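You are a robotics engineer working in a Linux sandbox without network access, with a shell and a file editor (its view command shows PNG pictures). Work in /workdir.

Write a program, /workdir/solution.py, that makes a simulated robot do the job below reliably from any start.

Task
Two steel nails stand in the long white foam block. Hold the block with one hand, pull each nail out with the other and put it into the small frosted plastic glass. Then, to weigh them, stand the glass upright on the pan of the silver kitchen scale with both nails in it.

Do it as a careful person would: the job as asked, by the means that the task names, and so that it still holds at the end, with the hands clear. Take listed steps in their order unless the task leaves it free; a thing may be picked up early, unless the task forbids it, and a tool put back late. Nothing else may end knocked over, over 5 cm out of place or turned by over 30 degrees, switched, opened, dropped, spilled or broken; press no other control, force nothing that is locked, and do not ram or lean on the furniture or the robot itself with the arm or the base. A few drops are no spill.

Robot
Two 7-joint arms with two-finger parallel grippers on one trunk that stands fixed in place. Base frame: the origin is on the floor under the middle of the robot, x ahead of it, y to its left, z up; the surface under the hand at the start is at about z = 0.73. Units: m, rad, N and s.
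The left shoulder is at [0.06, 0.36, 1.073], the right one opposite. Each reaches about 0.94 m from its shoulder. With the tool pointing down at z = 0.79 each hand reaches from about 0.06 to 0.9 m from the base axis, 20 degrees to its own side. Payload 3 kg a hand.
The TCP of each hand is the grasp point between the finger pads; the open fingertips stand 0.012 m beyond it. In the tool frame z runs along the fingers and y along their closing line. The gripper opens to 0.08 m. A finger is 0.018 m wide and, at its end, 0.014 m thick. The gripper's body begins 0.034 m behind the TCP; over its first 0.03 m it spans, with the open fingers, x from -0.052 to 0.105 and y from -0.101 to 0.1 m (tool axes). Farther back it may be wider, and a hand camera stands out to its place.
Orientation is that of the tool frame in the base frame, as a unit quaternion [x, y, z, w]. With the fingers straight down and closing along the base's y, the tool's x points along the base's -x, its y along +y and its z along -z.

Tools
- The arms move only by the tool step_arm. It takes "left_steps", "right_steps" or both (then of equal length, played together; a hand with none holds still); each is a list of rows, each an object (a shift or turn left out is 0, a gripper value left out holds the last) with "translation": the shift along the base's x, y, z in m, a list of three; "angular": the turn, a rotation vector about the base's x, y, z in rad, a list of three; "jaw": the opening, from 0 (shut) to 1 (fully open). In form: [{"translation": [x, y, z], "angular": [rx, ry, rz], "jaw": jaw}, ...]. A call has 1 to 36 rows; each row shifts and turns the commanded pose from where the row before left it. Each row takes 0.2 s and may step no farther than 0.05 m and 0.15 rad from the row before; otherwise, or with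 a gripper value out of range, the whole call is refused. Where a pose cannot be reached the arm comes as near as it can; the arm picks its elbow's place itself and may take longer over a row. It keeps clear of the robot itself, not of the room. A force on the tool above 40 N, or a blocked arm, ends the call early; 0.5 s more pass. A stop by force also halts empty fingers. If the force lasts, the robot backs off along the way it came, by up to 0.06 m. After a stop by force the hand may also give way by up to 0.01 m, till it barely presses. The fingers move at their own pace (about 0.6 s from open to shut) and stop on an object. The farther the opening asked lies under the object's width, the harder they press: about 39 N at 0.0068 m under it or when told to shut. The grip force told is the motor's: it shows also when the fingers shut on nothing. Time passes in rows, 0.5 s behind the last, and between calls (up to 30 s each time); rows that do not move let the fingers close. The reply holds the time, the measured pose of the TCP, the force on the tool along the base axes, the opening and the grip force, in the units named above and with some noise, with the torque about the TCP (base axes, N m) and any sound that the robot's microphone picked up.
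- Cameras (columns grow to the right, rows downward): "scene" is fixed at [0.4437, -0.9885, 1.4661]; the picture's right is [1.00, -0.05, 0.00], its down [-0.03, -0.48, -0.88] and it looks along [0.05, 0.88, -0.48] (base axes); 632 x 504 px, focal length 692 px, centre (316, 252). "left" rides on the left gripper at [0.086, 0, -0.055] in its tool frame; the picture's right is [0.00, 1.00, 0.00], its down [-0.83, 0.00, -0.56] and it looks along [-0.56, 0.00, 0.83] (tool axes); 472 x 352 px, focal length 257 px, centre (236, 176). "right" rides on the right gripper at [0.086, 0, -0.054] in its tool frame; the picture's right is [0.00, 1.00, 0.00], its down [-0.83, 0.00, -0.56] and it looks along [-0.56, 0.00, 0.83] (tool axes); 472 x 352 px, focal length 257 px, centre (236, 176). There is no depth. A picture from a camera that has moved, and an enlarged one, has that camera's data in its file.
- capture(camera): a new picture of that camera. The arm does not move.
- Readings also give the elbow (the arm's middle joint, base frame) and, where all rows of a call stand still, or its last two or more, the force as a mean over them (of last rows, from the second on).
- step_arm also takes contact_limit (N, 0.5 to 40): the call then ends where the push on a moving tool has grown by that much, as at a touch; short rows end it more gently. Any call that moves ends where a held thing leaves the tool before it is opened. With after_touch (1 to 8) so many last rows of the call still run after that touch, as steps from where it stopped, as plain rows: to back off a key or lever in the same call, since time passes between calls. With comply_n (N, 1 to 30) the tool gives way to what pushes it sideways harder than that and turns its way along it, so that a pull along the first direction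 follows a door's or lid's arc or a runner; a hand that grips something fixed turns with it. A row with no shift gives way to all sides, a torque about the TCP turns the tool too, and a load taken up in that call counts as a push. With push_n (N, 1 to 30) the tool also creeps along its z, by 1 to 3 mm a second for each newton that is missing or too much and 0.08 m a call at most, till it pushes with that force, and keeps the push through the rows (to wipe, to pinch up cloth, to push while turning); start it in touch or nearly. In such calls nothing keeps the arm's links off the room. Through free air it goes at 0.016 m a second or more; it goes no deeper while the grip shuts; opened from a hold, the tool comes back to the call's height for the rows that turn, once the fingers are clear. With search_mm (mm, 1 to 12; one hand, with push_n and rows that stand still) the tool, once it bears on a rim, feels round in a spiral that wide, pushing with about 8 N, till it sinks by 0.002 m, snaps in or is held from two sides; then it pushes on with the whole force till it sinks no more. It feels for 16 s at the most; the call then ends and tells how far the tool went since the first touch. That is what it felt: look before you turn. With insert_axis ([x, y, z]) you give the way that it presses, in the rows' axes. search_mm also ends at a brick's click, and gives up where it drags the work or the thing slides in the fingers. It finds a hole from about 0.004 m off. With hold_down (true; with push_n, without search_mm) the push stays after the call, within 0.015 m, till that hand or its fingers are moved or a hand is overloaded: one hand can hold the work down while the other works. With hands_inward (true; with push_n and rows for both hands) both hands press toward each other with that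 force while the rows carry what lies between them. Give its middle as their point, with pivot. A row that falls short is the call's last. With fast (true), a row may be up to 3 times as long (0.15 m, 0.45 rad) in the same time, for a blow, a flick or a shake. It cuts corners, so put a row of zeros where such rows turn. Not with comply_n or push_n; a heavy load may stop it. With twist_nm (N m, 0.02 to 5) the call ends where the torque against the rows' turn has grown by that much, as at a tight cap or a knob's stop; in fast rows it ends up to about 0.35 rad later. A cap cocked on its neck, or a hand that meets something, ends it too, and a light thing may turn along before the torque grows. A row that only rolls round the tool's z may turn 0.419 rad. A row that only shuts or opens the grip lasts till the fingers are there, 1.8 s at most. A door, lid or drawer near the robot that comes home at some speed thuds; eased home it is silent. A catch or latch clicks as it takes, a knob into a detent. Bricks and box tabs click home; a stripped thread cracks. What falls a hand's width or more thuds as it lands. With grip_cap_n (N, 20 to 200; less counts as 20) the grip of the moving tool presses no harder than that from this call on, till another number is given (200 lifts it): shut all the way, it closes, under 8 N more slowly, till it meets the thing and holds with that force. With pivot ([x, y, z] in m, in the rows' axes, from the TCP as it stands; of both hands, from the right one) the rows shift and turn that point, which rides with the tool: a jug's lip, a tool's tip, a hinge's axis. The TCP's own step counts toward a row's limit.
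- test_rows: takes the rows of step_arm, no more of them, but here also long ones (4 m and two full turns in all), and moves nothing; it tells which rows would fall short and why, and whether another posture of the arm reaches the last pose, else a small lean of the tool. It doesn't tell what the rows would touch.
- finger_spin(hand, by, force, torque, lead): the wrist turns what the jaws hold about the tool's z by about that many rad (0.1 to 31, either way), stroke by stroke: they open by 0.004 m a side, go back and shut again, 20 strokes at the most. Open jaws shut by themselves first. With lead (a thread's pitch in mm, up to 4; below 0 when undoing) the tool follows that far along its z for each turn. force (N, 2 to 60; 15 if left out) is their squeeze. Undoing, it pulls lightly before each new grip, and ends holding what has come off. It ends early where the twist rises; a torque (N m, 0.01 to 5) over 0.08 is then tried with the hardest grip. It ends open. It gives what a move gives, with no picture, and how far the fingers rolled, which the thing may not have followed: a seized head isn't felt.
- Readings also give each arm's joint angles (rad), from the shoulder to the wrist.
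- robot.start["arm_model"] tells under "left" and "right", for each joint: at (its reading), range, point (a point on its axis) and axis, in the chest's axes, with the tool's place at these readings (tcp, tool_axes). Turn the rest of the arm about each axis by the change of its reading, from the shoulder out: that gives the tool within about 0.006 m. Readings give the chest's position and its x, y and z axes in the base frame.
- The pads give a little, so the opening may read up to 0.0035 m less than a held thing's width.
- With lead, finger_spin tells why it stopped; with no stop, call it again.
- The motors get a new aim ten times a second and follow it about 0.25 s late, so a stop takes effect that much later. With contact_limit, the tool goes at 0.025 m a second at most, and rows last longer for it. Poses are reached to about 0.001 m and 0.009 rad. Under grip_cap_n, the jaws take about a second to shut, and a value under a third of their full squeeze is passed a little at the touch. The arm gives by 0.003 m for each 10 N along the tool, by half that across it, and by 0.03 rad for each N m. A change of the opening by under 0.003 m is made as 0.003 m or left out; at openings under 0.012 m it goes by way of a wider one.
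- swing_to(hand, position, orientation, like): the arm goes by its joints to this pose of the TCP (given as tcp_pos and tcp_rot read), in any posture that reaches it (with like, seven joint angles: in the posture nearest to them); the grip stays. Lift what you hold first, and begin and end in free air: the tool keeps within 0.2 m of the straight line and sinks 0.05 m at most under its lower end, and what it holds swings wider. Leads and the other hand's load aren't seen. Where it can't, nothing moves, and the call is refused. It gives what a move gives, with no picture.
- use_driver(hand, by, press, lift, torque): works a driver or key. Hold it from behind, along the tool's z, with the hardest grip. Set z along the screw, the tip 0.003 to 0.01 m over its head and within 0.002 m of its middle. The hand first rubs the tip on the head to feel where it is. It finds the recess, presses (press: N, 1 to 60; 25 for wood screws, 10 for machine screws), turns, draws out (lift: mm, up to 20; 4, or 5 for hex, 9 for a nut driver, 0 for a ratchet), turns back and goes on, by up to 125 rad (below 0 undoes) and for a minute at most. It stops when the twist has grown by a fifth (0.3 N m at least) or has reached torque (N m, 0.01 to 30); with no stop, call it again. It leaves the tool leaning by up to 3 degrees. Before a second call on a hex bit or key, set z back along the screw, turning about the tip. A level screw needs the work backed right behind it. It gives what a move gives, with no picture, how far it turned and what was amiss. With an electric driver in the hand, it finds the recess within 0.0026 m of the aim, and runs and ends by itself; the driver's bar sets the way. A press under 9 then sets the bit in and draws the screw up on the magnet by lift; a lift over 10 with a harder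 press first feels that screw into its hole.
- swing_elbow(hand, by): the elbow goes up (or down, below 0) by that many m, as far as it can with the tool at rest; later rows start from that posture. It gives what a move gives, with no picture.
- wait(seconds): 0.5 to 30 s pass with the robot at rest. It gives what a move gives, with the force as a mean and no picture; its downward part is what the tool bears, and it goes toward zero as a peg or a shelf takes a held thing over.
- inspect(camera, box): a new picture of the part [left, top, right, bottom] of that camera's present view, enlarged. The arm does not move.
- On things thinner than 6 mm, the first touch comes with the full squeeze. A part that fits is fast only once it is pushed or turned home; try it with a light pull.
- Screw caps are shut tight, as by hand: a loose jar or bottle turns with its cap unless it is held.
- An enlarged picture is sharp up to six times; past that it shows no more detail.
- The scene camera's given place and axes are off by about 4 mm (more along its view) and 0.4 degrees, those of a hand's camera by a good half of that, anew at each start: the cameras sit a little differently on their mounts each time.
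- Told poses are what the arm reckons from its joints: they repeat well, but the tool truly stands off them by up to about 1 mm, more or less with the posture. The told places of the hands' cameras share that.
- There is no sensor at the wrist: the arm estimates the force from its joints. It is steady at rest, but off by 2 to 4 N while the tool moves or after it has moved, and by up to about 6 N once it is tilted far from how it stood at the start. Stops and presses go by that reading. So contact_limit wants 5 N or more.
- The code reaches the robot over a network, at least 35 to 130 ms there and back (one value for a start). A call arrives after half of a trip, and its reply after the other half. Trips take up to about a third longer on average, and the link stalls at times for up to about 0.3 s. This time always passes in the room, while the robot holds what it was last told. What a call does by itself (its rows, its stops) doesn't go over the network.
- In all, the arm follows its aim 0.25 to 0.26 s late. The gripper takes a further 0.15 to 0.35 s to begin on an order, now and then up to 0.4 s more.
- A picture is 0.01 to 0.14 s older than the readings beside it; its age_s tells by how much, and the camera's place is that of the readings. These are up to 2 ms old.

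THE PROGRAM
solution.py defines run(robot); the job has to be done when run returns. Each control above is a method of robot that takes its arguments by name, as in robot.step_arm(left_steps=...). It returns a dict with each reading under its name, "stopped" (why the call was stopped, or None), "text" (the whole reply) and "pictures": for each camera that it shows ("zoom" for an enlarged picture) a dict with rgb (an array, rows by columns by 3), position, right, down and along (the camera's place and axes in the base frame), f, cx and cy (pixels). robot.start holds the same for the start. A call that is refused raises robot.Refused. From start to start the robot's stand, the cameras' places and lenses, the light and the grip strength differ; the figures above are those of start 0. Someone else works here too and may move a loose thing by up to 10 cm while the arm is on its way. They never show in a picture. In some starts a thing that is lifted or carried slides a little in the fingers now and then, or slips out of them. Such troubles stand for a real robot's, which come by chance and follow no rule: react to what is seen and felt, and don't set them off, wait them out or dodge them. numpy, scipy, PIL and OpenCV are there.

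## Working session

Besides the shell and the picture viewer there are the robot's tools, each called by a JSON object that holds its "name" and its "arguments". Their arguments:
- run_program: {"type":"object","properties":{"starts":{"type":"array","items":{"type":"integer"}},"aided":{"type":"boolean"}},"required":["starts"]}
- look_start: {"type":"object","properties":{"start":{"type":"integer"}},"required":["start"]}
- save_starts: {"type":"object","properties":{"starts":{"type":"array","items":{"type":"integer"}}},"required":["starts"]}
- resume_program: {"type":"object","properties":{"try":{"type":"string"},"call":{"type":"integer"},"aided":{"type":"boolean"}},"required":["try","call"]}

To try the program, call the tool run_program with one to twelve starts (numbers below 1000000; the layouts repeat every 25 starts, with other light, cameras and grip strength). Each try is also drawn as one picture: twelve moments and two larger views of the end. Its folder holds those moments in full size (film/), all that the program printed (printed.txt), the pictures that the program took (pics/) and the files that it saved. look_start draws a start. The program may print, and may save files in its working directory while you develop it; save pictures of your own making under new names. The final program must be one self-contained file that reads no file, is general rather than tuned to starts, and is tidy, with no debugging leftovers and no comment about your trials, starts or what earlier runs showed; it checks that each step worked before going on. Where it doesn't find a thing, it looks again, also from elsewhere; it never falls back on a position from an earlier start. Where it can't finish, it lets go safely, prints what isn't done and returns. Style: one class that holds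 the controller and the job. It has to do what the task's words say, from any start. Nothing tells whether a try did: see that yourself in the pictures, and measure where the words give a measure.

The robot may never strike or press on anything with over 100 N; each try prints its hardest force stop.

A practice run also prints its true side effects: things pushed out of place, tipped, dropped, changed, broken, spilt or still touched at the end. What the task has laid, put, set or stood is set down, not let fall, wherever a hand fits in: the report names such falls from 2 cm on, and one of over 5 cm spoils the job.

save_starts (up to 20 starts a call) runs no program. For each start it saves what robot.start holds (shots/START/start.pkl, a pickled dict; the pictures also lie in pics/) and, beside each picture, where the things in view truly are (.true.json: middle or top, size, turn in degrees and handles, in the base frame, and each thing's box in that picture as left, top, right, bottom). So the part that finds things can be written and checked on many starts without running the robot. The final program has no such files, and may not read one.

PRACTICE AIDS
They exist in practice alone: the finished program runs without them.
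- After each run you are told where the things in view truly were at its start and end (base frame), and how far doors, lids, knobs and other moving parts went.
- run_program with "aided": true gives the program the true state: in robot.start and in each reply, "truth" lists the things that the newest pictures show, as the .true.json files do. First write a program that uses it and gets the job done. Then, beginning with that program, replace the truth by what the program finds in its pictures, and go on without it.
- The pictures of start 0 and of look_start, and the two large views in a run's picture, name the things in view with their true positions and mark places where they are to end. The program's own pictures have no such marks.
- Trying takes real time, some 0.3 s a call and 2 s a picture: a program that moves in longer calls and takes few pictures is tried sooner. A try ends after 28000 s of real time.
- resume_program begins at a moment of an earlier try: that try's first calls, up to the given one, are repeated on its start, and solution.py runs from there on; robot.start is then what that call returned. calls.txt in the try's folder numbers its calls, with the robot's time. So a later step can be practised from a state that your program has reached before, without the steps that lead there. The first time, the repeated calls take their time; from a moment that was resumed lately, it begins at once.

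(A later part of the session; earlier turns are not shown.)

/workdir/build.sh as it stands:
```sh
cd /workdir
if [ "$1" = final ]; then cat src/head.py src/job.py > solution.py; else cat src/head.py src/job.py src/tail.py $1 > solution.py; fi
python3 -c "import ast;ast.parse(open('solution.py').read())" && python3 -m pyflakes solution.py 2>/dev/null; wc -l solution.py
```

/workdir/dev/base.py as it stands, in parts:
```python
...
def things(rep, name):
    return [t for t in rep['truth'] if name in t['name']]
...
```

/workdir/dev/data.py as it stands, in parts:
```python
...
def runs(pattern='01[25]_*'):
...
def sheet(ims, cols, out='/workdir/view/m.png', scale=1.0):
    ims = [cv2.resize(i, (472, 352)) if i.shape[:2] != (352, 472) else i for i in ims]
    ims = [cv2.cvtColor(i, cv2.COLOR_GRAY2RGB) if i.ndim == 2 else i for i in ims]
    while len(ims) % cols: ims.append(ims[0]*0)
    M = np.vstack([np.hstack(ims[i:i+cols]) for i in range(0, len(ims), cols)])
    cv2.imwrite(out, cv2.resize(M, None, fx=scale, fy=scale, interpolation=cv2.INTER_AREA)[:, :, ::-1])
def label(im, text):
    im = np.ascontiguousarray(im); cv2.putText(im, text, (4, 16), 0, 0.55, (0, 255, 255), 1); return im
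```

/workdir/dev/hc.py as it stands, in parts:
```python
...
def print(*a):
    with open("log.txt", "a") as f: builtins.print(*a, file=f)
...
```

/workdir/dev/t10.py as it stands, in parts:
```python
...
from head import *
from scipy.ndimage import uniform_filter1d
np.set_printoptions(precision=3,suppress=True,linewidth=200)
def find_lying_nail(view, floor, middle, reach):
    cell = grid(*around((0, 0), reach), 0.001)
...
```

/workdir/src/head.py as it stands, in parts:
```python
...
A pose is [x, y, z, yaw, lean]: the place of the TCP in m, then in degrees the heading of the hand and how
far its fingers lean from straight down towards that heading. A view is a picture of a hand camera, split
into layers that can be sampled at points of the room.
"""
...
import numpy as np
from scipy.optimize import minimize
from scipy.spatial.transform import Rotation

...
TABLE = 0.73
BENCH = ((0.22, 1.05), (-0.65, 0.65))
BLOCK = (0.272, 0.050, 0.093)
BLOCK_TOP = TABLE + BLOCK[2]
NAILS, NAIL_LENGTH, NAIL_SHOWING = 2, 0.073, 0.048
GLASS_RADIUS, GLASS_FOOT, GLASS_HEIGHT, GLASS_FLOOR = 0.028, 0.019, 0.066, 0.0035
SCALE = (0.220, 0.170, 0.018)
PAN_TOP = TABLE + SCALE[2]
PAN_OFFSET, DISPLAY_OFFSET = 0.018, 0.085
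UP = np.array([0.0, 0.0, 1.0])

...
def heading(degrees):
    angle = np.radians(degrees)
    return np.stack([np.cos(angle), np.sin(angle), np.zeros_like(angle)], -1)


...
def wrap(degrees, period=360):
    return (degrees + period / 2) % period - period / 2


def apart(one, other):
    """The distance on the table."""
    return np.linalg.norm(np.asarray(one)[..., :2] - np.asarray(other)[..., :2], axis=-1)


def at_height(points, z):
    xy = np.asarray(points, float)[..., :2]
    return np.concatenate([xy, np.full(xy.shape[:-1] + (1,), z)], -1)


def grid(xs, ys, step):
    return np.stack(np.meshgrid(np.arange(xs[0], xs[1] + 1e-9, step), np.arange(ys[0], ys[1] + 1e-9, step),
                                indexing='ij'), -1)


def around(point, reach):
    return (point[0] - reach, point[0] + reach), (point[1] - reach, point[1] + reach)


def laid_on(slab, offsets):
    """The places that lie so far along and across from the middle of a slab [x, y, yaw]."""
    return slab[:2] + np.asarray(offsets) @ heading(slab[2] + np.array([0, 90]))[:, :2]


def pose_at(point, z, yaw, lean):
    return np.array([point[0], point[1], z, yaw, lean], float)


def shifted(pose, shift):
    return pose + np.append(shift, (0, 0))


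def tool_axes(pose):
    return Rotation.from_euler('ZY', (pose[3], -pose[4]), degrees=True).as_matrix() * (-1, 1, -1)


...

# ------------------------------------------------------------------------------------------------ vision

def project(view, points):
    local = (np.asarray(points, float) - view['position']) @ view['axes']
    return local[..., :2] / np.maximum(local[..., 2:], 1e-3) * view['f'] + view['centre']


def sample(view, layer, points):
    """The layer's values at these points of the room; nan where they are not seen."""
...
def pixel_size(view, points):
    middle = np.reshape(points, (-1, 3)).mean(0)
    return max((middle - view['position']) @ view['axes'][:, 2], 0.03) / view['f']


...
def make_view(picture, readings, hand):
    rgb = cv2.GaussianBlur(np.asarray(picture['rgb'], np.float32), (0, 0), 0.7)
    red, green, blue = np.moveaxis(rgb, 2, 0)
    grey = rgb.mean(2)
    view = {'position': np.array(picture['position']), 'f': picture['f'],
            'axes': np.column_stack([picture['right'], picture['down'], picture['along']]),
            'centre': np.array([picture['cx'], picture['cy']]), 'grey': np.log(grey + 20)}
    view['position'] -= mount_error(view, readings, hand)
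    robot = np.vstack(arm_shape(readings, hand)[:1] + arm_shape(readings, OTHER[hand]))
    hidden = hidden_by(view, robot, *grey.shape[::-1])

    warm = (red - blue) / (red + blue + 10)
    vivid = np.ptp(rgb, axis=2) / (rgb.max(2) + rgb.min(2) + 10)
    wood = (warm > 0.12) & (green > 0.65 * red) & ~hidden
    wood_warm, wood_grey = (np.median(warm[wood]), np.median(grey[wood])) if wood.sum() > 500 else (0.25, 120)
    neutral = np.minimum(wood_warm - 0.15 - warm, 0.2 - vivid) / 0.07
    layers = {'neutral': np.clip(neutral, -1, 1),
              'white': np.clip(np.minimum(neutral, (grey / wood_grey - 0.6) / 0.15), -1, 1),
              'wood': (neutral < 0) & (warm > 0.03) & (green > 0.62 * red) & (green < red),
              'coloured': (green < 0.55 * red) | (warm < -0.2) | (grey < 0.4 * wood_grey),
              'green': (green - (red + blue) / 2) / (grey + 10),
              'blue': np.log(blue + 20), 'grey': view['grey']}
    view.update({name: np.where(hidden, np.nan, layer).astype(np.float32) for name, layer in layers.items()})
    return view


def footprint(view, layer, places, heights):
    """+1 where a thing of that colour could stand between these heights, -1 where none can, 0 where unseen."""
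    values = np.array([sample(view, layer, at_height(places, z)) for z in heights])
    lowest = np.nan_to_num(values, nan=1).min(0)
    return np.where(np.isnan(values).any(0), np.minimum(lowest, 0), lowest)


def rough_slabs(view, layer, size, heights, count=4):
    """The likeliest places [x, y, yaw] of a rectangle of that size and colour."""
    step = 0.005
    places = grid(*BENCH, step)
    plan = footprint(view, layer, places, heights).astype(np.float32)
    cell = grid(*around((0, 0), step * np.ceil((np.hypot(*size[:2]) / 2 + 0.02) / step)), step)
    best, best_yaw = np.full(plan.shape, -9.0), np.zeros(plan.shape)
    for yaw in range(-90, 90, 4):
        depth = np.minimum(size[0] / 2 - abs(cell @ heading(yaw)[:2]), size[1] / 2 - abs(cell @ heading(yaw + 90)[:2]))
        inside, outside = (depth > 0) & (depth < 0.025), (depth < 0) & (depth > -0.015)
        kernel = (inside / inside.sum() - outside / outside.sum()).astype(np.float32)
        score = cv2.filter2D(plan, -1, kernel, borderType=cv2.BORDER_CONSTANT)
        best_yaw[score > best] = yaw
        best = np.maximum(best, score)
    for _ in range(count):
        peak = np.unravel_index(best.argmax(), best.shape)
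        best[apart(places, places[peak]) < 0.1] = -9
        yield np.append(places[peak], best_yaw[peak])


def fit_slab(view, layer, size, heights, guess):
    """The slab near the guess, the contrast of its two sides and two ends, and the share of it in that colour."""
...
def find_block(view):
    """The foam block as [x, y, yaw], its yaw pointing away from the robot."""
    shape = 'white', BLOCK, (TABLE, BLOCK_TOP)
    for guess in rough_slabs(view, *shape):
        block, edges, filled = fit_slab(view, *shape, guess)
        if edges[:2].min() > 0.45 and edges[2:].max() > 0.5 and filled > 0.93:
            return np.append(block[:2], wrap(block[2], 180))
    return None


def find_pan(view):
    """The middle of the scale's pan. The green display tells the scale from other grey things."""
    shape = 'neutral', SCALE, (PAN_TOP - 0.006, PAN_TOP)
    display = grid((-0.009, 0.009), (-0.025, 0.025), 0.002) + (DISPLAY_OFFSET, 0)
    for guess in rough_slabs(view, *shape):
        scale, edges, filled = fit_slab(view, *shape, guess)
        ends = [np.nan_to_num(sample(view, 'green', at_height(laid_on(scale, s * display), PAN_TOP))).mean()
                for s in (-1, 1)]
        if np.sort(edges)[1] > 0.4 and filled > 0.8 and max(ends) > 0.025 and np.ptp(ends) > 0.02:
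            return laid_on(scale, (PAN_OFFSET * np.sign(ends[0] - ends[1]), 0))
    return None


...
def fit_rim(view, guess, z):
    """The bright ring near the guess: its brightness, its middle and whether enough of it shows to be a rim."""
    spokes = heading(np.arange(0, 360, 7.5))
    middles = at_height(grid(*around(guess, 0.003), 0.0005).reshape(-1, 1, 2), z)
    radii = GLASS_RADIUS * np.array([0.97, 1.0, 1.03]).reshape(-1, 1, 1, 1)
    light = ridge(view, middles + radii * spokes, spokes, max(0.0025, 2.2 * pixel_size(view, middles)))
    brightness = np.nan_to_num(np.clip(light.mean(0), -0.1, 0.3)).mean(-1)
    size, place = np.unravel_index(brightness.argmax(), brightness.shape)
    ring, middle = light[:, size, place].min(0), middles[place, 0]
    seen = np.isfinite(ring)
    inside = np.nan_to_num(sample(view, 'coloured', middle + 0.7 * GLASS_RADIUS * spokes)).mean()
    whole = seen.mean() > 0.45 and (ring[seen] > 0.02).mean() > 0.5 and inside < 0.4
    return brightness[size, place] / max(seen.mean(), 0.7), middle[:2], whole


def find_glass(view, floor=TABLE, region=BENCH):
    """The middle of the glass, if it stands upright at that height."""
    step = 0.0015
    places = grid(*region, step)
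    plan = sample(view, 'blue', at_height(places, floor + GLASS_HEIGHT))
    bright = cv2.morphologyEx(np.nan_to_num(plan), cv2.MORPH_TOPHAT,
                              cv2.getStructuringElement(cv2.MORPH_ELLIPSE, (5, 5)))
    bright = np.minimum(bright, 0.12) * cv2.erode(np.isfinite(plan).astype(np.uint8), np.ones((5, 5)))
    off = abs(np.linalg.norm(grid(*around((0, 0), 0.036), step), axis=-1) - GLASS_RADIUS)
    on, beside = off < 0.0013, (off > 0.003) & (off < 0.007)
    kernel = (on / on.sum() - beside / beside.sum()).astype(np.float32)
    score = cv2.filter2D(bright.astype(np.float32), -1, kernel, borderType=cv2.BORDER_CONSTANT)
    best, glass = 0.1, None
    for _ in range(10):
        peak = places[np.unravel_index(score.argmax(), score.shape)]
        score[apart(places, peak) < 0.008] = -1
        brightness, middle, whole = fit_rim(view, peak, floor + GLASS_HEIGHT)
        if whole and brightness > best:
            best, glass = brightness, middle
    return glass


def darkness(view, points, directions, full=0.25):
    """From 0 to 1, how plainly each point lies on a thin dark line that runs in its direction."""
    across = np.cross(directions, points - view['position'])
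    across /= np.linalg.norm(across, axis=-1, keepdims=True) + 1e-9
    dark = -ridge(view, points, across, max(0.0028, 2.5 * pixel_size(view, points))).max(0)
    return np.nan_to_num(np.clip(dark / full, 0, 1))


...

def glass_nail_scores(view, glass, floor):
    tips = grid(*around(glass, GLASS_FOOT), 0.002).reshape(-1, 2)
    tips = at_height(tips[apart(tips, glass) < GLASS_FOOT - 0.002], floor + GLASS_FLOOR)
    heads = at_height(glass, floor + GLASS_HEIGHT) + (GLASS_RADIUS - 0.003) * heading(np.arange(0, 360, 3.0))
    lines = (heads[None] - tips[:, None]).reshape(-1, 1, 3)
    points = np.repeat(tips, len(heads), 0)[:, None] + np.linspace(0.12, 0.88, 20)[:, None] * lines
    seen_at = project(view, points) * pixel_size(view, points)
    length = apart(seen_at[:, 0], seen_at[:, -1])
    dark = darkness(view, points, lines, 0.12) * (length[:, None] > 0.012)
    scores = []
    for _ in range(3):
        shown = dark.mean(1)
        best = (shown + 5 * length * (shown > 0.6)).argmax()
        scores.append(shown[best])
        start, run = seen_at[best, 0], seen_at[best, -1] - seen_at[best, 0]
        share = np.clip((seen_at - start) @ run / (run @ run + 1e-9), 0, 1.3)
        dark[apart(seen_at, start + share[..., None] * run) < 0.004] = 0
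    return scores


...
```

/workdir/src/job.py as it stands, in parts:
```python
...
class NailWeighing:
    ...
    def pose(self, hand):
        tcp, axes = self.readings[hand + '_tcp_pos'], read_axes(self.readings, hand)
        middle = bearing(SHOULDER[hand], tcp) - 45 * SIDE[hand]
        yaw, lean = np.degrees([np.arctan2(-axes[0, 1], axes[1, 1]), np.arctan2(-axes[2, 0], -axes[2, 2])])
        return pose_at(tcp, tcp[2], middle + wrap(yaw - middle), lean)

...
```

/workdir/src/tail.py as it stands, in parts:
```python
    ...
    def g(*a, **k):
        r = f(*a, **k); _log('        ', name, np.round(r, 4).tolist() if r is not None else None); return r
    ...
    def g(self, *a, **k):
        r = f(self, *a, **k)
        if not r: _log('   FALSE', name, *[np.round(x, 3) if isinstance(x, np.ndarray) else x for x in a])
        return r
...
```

View /workdir/view/m.png

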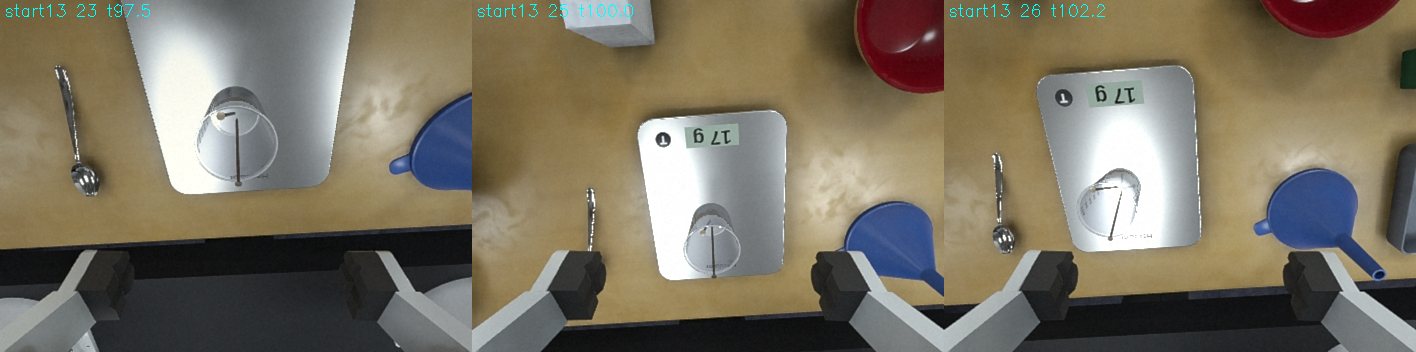

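```bash
cd /workdir; cp src/head.py src/head_v1.py; cp src/job.py src/job_v1.py; grep -h -o "heard[^']*" runs/0[12]*/log.txt | sed -E 's/[0-9.]+/N/g' | sort | uniq -c | sort -rn | head; python3 - <<'E'
s=open('src/head.py').read()
def rep(a,b,n=1):
    global s
    assert s.count(a)>=1,a
    s=s.replace(a,b) if n==0 else s.replace(a,b,n)
rep('''far its fingers lean from straight down towards that heading. A view is a picture of a hand camera, split
into layers that can be sampled at points of the room.''','''far its fingers lean from straight down towards that heading. A slab is a thing's [x, y, yaw] on the table.
A view is a picture of a hand camera, split into layers that can be sampled at points of the room.''')
rep("from scipy.optimize import minimize\n","from scipy.ndimage import uniform_filter1d\nfrom scipy.optimize import minimize\n")
rep('''GLASS_RADIUS, GLASS_FOOT, GLASS_HEIGHT, GLASS_FLOOR = 0.028, 0.019, 0.066, 0.0035
''','''GLASS_RADIUS, GLASS_FOOT, GLASS_HEIGHT, GLASS_FLOOR = 0.028, 0.019, 0.066, 0.0035
GLASS = (2 * GLASS_RADIUS, 2 * GLASS_RADIUS, GLASS_HEIGHT)
''')
rep('''PAN_OFFSET, DISPLAY_OFFSET = 0.018, 0.085
''','''PAN_OFFSET, DISPLAY_OFFSET = -0.018, 0.085
CLUTTER_TOP = TABLE + 0.07
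MAP_STEP = 0.004
''')
rep('''def pose_at(point, z, yaw, lean):''','''def covers(slab, size, places, margin=0.0):
    offsets = (np.asarray(places)[..., :2] - slab[:2]) @ heading(slab[2] + np.array([0, 90]))[:, :2].T
    return (abs(offsets) < np.divide(size[:2], 2) + margin).all(-1)


def pose_at(point, z, yaw, lean):''')
rep('''# ------------------------------------------------------------------------------------------------ vision
''','''def underside(pose, opening):
    """Points all over the side of a hand that faces the work: its palm and the outer edges of its fingers."""
    palm = np.vstack([grid((-0.052, 0.105), (-0.03, 0.03), 0.01).reshape(-1, 2),
                      grid((-0.035, 0.035), (-0.1, 0.1), 0.01).reshape(-1, 2)])
    fingers = [(x, side * (opening / 2 + np.interp(z, (-0.034, -0.005), (0.044, 0.014))), z)
               for x in (-0.009, 0.009) for side in (-1, 1) for z in np.linspace(-0.034, 0.012, 8)]
    return pose[:3] + np.vstack([at_height(palm, -0.034), fingers]) @ tool_axes(pose).T


def clears(relief, points):
    """Whether all the points lie above a map of the heights on the bench."""
    cells = np.rint((np.reshape(points, (-1, 3))[:, :2] - np.transpose(BENCH)[0]) / MAP_STEP).astype(int)
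    return (points[..., 2].ravel() > relief[tuple(cells.clip(0, np.subtract(relief.shape, 1)).T)]).all()


# ------------------------------------------------------------------------------------------------ vision
''')
rep('''              'green': (green - (red + blue) / 2) / (grey + 10),
''','''              'green': (green - (red + blue) / 2) / (grey + 10),
              'red': np.log(red + 20) - np.log(blue + 20) / 2,
''')
rep('''def find_pan(view):
    """The middle of the scale's pan. The green display tells the scale from other grey things."""''','''def find_scale(view):
    """The scale as a slab, its yaw pointing to the green display that tells it from other grey things."""''')
rep('''            return laid_on(scale, (PAN_OFFSET * np.sign(ends[0] - ends[1]), 0))
    return None
''','''            return scale + (0, 0, 180 * np.argmin(ends))
    return None


def find_clutter(view):
    """A map of the places on the bench where anything but the bare table is seen."""
    bare = [sample(view, 'wood', at_height(grid(*BENCH, MAP_STEP), z)) > 0.5 for z in (TABLE + 0.02, TABLE + 0.05)]
    seen = np.isfinite(sample(view, 'wood', at_height(grid(*BENCH, MAP_STEP), TABLE + 0.035)))
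    return cv2.morphologyEx((seen & ~bare[0] & ~bare[1]).astype(np.uint8), cv2.MORPH_OPEN, np.ones((4, 4))) > 0
''')
rep('''    """The foam block as [x, y, yaw], its yaw pointing away from the robot."""''','''    """The foam block as a slab, its yaw pointing away from the robot."""''')
rep('''    """The likeliest places [x, y, yaw] of a rectangle of that size and colour."""
    step = 0.005
    places = grid(*BENCH, step)''','''    """The likeliest slabs of that size and colour."""
    step = 0.005
    places = grid(*region, step)''')
rep("def rough_slabs(view, layer, size, heights, count=4):","def rough_slabs(view, layer, size, heights, region=BENCH):")
rep("    for _ in range(count):\n        peak = np.unravel_index(best.argmax(), best.shape)","    for _ in range(4):\n        peak = np.unravel_index(best.argmax(), best.shape)")
rep('''    ring, middle = light[:, size, place].min(0), middles[place, 0]
    seen = np.isfinite(ring)''','''    ring, middle = np.maximum(light.min(0), -light.max(0))[size, place], middles[place, 0]
    seen = np.isfinite(ring)''')
rep('''    """The middle of the glass, if it stands upright at that height."""''','''    """The middle of the glass's foot, if it stands upright at that height. Its rim shows less well on steel."""''')
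rep("    best, glass = 0.1, None\n","    best, glass = 0.1 if floor == TABLE else 0.06, None\n")
rep("            best, glass = brightness, middle\n    return glass\n",'''            best, glass = brightness, at_height(middle, floor)
    return glass


def find_lying_glass(view, region):
    """The glass as a slab, if it lies on the table, its yaw pointing from its mouth to its foot."""
    shape = 'neutral', (GLASS_HEIGHT + 0.008, GLASS_RADIUS + GLASS_FOOT), (TABLE + GLASS_RADIUS - 0.004,)
    half = grid((0.008, 0.032), (-0.032, 0.032), 0.002)
    for guess in rough_slabs(view, *shape, region):
        glass, edges, filled = fit_slab(view, *shape, guess)
        widths = [0.066 * (footprint(view, 'neutral', laid_on(glass, s * half), shape[2]) > 0).mean() for s in (-1, 1)]
        if edges.min() > 0.5 and filled > 0.93 and np.ptp(widths) > 0.002:
            return glass + (0, 0, 180 * np.argmax(widths))
    return None
''')
a=s.index("def glass_nail_scores")
s=s[:a]+'''def find_lying_nail(view, middle, reach):
    """A nail on the table as a slab: a dull line of its length, with wood on both sides."""
    cell = grid(*around((0, 0), reach), 0.001)
    length = round(1000 * NAIL_LENGTH)
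    best, nail = 0.8, None
    for yaw in range(-90, 90, 3):
        places = laid_on(np.append(middle[:2], yaw), cell)
        plan, wood = (sample(view, layer, at_height(places, TABLE + 0.001)) for layer in ('red', 'wood'))
        plan = np.mean([np.roll(plan, along, 0) for along in range(-3, 4)], 0)
        dip = np.minimum(np.roll(plan, 5, 1), np.roll(plan, -5, 1)) - plan
        line = np.nan_to_num(np.clip((dip - 0.01) / 0.03, 0, 1))
        bare = np.nan_to_num(np.prod([np.roll(wood, across, 1) for across in (-12, -8, -4, 4, 8, 12)], 0))
        beyond = cv2.dilate(uniform_filter1d(line, 16, 0), np.ones((1, 5)))
        goes_on = np.maximum(np.roll(beyond, length // 2 + 14, 0), np.roll(beyond, -length // 2 - 14, 0))
        score = uniform_filter1d(bare * (line + np.nan_to_num(dip).clip(0, 0.2) / 2), length, 0) - goes_on / 2
        if score.max() > best:
            best, nail = score.max(), np.append(places[np.unravel_index(score.argmax(), score.shape)], yaw)
    return nail


def count_nails(view, glass):
    """How many separate dark lines run from the glass's floor up to its rim."""
    tips = grid(*around(glass, GLASS_FOOT), 0.002).reshape(-1, 2)
    tips = at_height(tips[apart(tips, glass) < GLASS_FOOT - 0.002], glass[2] + GLASS_FLOOR)
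    heads = glass + GLASS_HEIGHT * UP + (GLASS_RADIUS - 0.003) * heading(np.arange(0, 360, 3.0))
    lines = (heads[None] - tips[:, None]).reshape(-1, 1, 3)
    points = np.repeat(tips, len(heads), 0)[:, None] + np.linspace(0.12, 0.88, 20)[:, None] * lines
    seen_at = project(view, points) * pixel_size(view, points)
    length = apart(seen_at[:, 0], seen_at[:, -1])
    dark = darkness(view, points, lines, 0.12) * (length[:, None] > 0.012)
    for count in range(NAILS):
        shown = dark.mean(1)
        if shown.max() <= 0.6:
            return count
        best = (shown + 5 * length * (shown > 0.6)).argmax()
        start, run = seen_at[best, 0], seen_at[best, -1] - seen_at[best, 0]
        share = np.clip((seen_at - start) @ run / (run @ run), 0, 1.3)
        dark[apart(seen_at, start + share[..., None] * run) < 0.004] = 0
    return NAILS
'''
open('src/head.py','w').write(s)
E
cat > dev/t13.py <<'E'
import sys,time; sys.path.insert(0,'dev'); sys.path.insert(0,'src')
from data import *
from head import *
np.set_printoptions(precision=3,suppress=True,linewidth=200)
ims=[]
for r in runs('020_start[0-7]'):
    if r['tag'] in ('nail','glass') and r['pic']['along'][2]<-0.99:
        v=make_view(r['pic'],r['read'],r['hand'])
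        G=r['known']['frosted plastic glass']; g=np.array(G['centre'])
        allnails=r['nails']+(allnails if r['tag']=='glass' else [])
        n=find_lying_nail(v,v['position'],0.25); lg=find_lying_glass(v,around(v['position'],0.25))
        e=None if n is None else [(np.round(1000*(n[:2]-x['centre'][:2])).astype(int),wrap(n[2]-x['yaw']-90,180)) for x in allnails if x['tilt']>80 and apart(n,x['centre'])<0.02] or ('FALSE',n)
        print(r['run'][-1:],r['tag'],f"h{v['position'][2]-TABLE:.2f}",'nail',e,'| lying',None if lg is None else (np.round(1000*(lg[:2]-g[:2])),lg[2]),G['tilt'],G['yaw'], '| up',find_glass(v) is not None, 'blk',find_block(v) is not None,'scale',find_scale(v))
        if v['position'][2]>1.1 and r['tag']=='glass': ims.append(label(cv2.cvtColor(find_clutter(v).astype(np.uint8)*255,cv2.COLOR_GRAY2RGB),r['run']))
sheet(ims,4,scale=0.7)
E
python3 dev/t13.py
```

```text
     76 heard: pop
     11 heard: thud
      9 heard: pop, pop
      5 heard: snap, snap
      2 heard: snap
0 nail h0.40 nail [(array([0, 4]), np.float64(0.0))] | lying None 0 90.0 | up True blk True scale None
0 nail h0.26 nail [(array([-1,  1]), np.float64(0.0))] | lying None 0 90.0 | up True blk False scale None
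0 glass h0.40 nail ('FALSE', array([ 0.227, -0.056, 87.   ])) | lying (array([5., 2.]), np.float64(176.6803756586648)) 85 89.0 | up True blk False scale [0.429 0.023 0.106]
0 glass h0.26 nail None | lying None 85 89.0 | up False blk False scale [0.429 0.022 0.129]
1 nail h0.40 nail [(array([-2,  1]), np.float64(2.0))] | lying None 0 90.0 | up True blk True scale None
1 nail h0.26 nail [(array([-2,  1]), np.float64(2.0))] | lying None 0 90.0 | up True blk False scale None
1 glass h0.40 nail [(array([1, 2]), np.float64(5.0)), (array([1, 2]), np.float64(5.0))] | lying (array([ 7., -2.]), np.float64(163.65933940798092)) 85 108.0 | up False blk False scale [ 0.43  -0.028 -0.347]
1 glass h0.26 nail None | lying None 85 108.0 | up False blk False scale [ 0.431 -0.029 -0.264]
2 nail h0.40 nail [(array([5, 0]), np.float64(-2.0))] | lying None 0 90.0 | up True blk True scale None
2 nail h0.26 nail [(array([3, 0]), np.float64(-2.0))] | lying None 0 90.0 | up True blk False scale None
2 glass h0.40 nail None | lying None 0 89.0 | up True blk False scale [ 0.431  0.071 -0.034]
2 glass h0.26 nail None | lying None 0 89.0 | up True blk False scale [0.431 0.071 0.05 ]
3 nail h0.40 nail [(array([-1,  0]), np.float64(-3.0))] | lying None 0 90.0 | up True blk True scale None
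3 nail h0.26 nail [(array([ 0, -1]), np.float64(-6.0))] | lying None 0 90.0 | up True blk False scale None
3 glass h0.40 nail None | lying (array([6., 0.]), np.float64(179.9466961609956)) 85 90.0 | up False blk False scale [ 0.429  0.022 -0.255]
3 glass h0.26 nail None | lying None 85 90.0 | up False blk False scale [ 0.429  0.021 -0.155]
4 nail h0.40 nail [(array([ 1, -2]), np.float64(0.0))] | lying None 0 90.0 | up True blk True scale None
4 nail h0.26 nail [(array([-1,  0]), np.float64(0.0))] | lying None 0 90.0 | up True blk False scale None
4 glass h0.40 nail [(array([1, 0]), np.float64(0.0)), (array([1, 0]), np.float64(0.0))] | lying None 0 90.0 | up True blk True scale None
4 glass h0.26 nail [(array([ 0, -2]), np.float64(0.0)), (array([ 0, -2]), np.float64(0.0)), (array([ 0, -2]), np.float64(0.0))] | lying None 0 90.0 | up True blk False scale None
5 nail h0.40 nail None | lying None 0 90.0 | up True blk True scale None
5 nail h0.26 nail None | lying None 0 90.0 | up True blk False scale None
5 glass h0.40 nail ('FALSE', array([  0.233,  -0.021, -87.   ])) | lying None 0 89.0 | up True blk False scale [ 0.428  0.07  -0.163]
5 glass h0.26 nail None | lying None 0 89.0 | up True blk False scale [0.429 0.069 1.414]
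6 nail h0.40 nail [(array([0, 2]), np.float64(2.0))] | lying None 0 90.0 | up True blk True scale None
6 nail h0.26 nail [(array([-1,  0]), np.float64(-1.0))] | lying None 0 90.0 | up True blk False scale None
6 glass h0.40 nail [(array([1, 5]), np.float64(2.0)), (array([1, 5]), np.float64(2.0))] | lying None 0 90.0 | up True blk True scale None
6 glass h0.26 nail [(array([0, 3]), np.float64(-1.0)), (array([0, 3]), np.float64(-1.0)), (array([0, 3]), np.float64(-1.0))] | lying None 0 90.0 | up True blk False scale None
7 nail h0.40 nail None | lying None 0 90.0 | up True blk True scale None
7 nail h0.26 nail None | lying None 0 90.0 | up True blk False scale None
7 glass h0.40 nail None | lying None 0 101.0 | up True blk False scale [ 0.433 -0.028  0.013]
7 glass h0.26 nail None | lying None 0 101.0 | up True blk False scale [ 0.43  -0.029  0.042]
```

View /workdir/view/m.png

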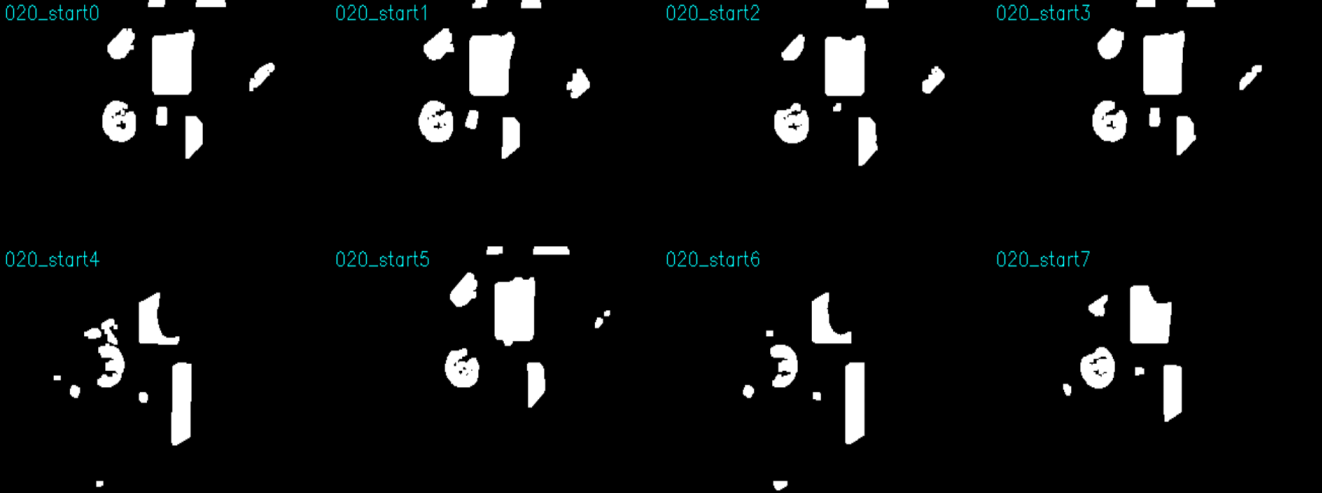

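```bash
cd /workdir; cat > dev/t14.py <<'E'
import sys,time; sys.path.insert(0,'dev'); sys.path.insert(0,'src')
from data import *
from head import *
import head as H, head_v1 as V
np.set_printoptions(precision=3,suppress=True,linewidth=200)
log=[]
f0=H.fit_rim
def f(*a):
    r=f0(*a); log.append(r); return r
H.fit_rim=f
for r in runs('020_start[013]'):
    if r['tag']=='glass':
        v=make_view(r['pic'],r['read'],r['hand']); log.clear()
        print(r['run'],find_glass(v),V.find_glass(v),[(round(x[0],2),x[1]) for x in log if x[2]][:3])
        shape = 'neutral', (GLASS_HEIGHT + 0.008, GLASS_RADIUS + GLASS_FOOT), (TABLE + GLASS_RADIUS - 0.004,)
        g=next(rough_slabs(v,*shape,around((0.6,-0.03),0.1))); print('    ',fit_slab(v,*shape,g))
# feasibility of picking a lying nail
P=grid(*BENCH,MAP_STEP)
def relief(things):
    t=np.full(P.shape[:2],TABLE-0.01)
    for s,size,top in things: t=np.maximum(t,top*covers(s,size,P,0.006))
    return t
rng=np.random.default_rng(0); block=np.array([0.75,0.1,0]); glass=np.array([0.75,-0.05,0])
R1=relief([(block,BLOCK,BLOCK_TOP),(glass,GLASS,0.804)]); R2=relief([(block,BLOCK,BLOCK_TOP)])
def feas(R,n,leans,skews,offs):
    for lean in leans:
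        for skew in skews:
            for turn in (0,180):
                for off in offs:
                    tip=at_height(laid_on(n+(0,0,turn),(off,0)),TABLE+0.002)
                    p=pose_at(tip,tip[2],n[2]+turn+skew,lean); p=shifted(p,-0.011*tool_axes(p)[:,2]+0.009*abs(np.sin(np.radians(lean)))*UP)
                    if clears(R,underside(p,0.014)): return True
    return False
res=[]
while len(res)<150:
    n=np.array([rng.uniform(0.68,0.86),0.1-rng.uniform(0.03,0.14),rng.uniform(-90,90)])
    pts=laid_on(n,[(a,0) for a in np.linspace(-0.0365,0.0365,9)])
    if covers(block,BLOCK,pts,0.002).any() or (apart(pts,glass)<0.021).any(): continue
    res.append([feas(R,n,*a) for R in (R1,R2) for a in (((0,-15),(0,20,-20),(-0.025,-0.012)),((0,-15,-30,-45,-60),(0,20,-20,40,-40),(-0.028,-0.012,0.012,0.028)))])
print('direct/any with glass, direct/any without',np.mean(res,0))
E
python3 dev/t14.py
```

```text
020_start0 [0.503 0.34  0.73 ] [0.503 0.34 ] [(np.float32(0.13), array([0.503, 0.34 ]))]
     (array([ 0.611, -0.019, -2.996]), array([0.986, 0.969, 0.961, 0.853], dtype=float32), np.float64(1.0))
020_start0 None None []
     (array([ 0.623, -0.02 , -2.92 ]), array([0.97 , 0.928, 0.039, 0.793], dtype=float32), np.float64(1.0))
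020_start0 None None []
     (array([ 0.609, -0.021, -5.365]), array([0.989, 0.995, 0.996, 0.874], dtype=float32), np.float64(1.0))
020_start1 None None []
     (array([  0.622,  -0.099, -16.73 ]), array([1.   , 0.98 , 0.969, 0.918], dtype=float32), np.float64(1.0))
020_start1 None None []
     (array([  0.621,  -0.099, -16.295]), array([0.721, 0.98 , 0.885, 0.058], dtype=float32), np.float64(1.0))
020_start1 None None []
     (array([  0.619,  -0.1  , -16.223]), array([0.997, 0.97 , 0.999, 0.875], dtype=float32), np.float64(1.0))
020_start3 None None []
     (array([ 0.616, -0.012, -0.05 ]), array([0.972, 0.97 , 0.95 , 0.793], dtype=float32), np.float64(1.0))
020_start3 None None []
     (array([ 0.617, -0.012,  0.452]), array([0.97 , 0.984, 0.74 , 0.157], dtype=float32), np.float64(1.0))
020_start3 None None []
     (array([ 0.614, -0.014, -1.505]), array([0.986, 0.984, 0.988, 0.862], dtype=float32), np.float64(1.0))
direct/any with glass, direct/any without [0.027 0.58  0.547 0.9  ]
```

```bash
cd /workdir; cat > dev/t15.py <<'E'
import sys,time; sys.path.insert(0,'dev'); sys.path.insert(0,'src')
from head import *
np.set_printoptions(precision=3,suppress=True,linewidth=200)
P=grid(*BENCH,MAP_STEP)
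def relief(things):
    t=np.full(P.shape[:2],TABLE-0.002)
    for s,size,top in things: t=np.maximum(t,top*covers(s,size,P,0.005))
    return t
rng=np.random.default_rng(0); block=np.array([0.75,0.1,0]); glass=np.array([0.75,-0.05,0])
B=lambda d:(block+(0,d,0),BLOCK,BLOCK_TOP); G=(glass,GLASS,0.804)
Rs={'both':relief([B(0),G]),'noglass':relief([B(0)]),'blk+4':relief([B(0.04),G]),'blk+12':relief([B(0.12),G]),'noglass blk+4':relief([B(0.04)])}
def feas(R,n,grips,skews):
    for lean,off in grips:
        for skew in skews:
            for turn in (0,180):
                tip=at_height(laid_on(n+(0,0,turn),(off,0)),TABLE+0.001)
                p=pose_at(tip,tip[2],n[2]+turn+skew,lean); p=shifted(p,-0.012*tool_axes(p)[:,2]+0.009*abs(np.sin(np.radians(lean)))*UP)
                if clears(R,underside(p,0.012+0.02*abs(np.sin(np.radians(skew))))): return True
    return False
res=[]
while len(res)<120:
    n=np.array([rng.uniform(0.68,0.86),0.1-rng.uniform(0.03,0.14),rng.uniform(-90,90)])
    pts=laid_on(n,[(a,0) for a in np.linspace(-0.0365,0.0365,9)])
    if covers(block,BLOCK,pts,0.002).any() or (apart(pts,glass)<0.021).any(): continue
    a=((0,-0.022),(15,-0.022)); b=((-38,0.022),)
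    res.append([[feas(R,n,*x) for x in ((a,(0,20,-20)),(a,(0,20,-20,40,-40,55,-55)),(a+b,(0,20,-20)),(a+b,(0,20,-20,40,-40,55,-55)))] for R in Rs.values()])
for k,v in zip(Rs,np.mean(res,0)): print(k,v)
E
python3 dev/t15.py
```

```text
both [0.042 0.092 0.167 0.275]
noglass [0.675 0.867 0.775 0.917]
blk+4 [0.2   0.267 0.55  0.692]
blk+12 [0.683 0.725 0.933 0.983]
noglass blk+4 [0.875 0.983 0.917 1.   ]
```

```bash
cd /workdir; grep -h "pull_nail>jaw" runs/017*/log.txt | sed -E 's/.* w [0-9.]+\/([0-9.]+) g [0-9.]+\/([0-9.]+).*/\1 \2/' | sort | uniq -c; for d in runs/017*; do echo -n "$(grep -c 'loosen_nail>jaw' $d/log.txt) "; done; echo; grep -h "left the tool" runs/020_start0/log.txt | head -2; grep -m3 -h -i "left the tool" runs/0*/calls.txt runs/0*/printed.txt 2>/dev/null | head -3; python3 - <<'E'
import pickle
d=pickle.load(open('shots/0/start.pkl','rb'))
print([ [round(x,2) for x in j['range']] for j in (d['arm_model']['right']['joints'] if 'joints' in d['arm_model']['right'] else [])] or d['arm_model']['right'].keys())
E
```

```text
      1 0.0023 23.9
      1 0.0024 21.1
      1 0.0024 21.2
      1 0.0024 23.0
      1 0.0024 23.1
      1 0.0024 23.5
      1 0.0024 39.9
      1 0.0024 40.1
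      1 0.0024 44.2
      1 0.0025 19.8
      1 0.0025 20.0
      1 0.0025 31.8
      1 0.0025 33.4
      1 0.0025 35.0
      1 0.0025 35.1
      1 0.0025 35.5
      1 0.0025 36.1
      1 0.0026 31.8
      1 0.0026 32.6
      1 0.0026 33.4
      1 0.0026 33.5
      1 0.0027 23.1
      1 0.0027 23.8
      1 0.0027 44.0
1 0 0 0 0 0 0 1 0 0 0 2 
move left to [0.64 0.1  0.8 ] err [-0.4 -0.3  0.3] ang 0.004 F [-0.8, 0.9, 1.3] w 0.0455 g 1.4 stop stopped in row 3 (left hand): the held thing left the tool; the commanded pose is now the measured one t 10.7 real 3.5
move left to [0.6396 0.0997 0.8003] err [-0.1 -0.1  0.2] ang 0.000 F [-0.9, 0.9, 1.8] w 0.0422 g 3.4 stop stopped in row 3 (left hand): the held thing left the tool; the commanded pose is now the measured one t 11.9 real 3.3
move left to [0.6395 0.0996 0.8005] err [-0.3  0.   0.5] ang 0.003 F [-2.0, 0.4, 4.3] w 0.038 g 7.2 stop stopped in row 3 (left hand): the held thing left the tool; the commanded pose is now the measured one t 15.6 real 6.0
dict_keys(['at', 'range', 'point', 'axis', 'slides', 'tcp', 'tool_axes'])
```

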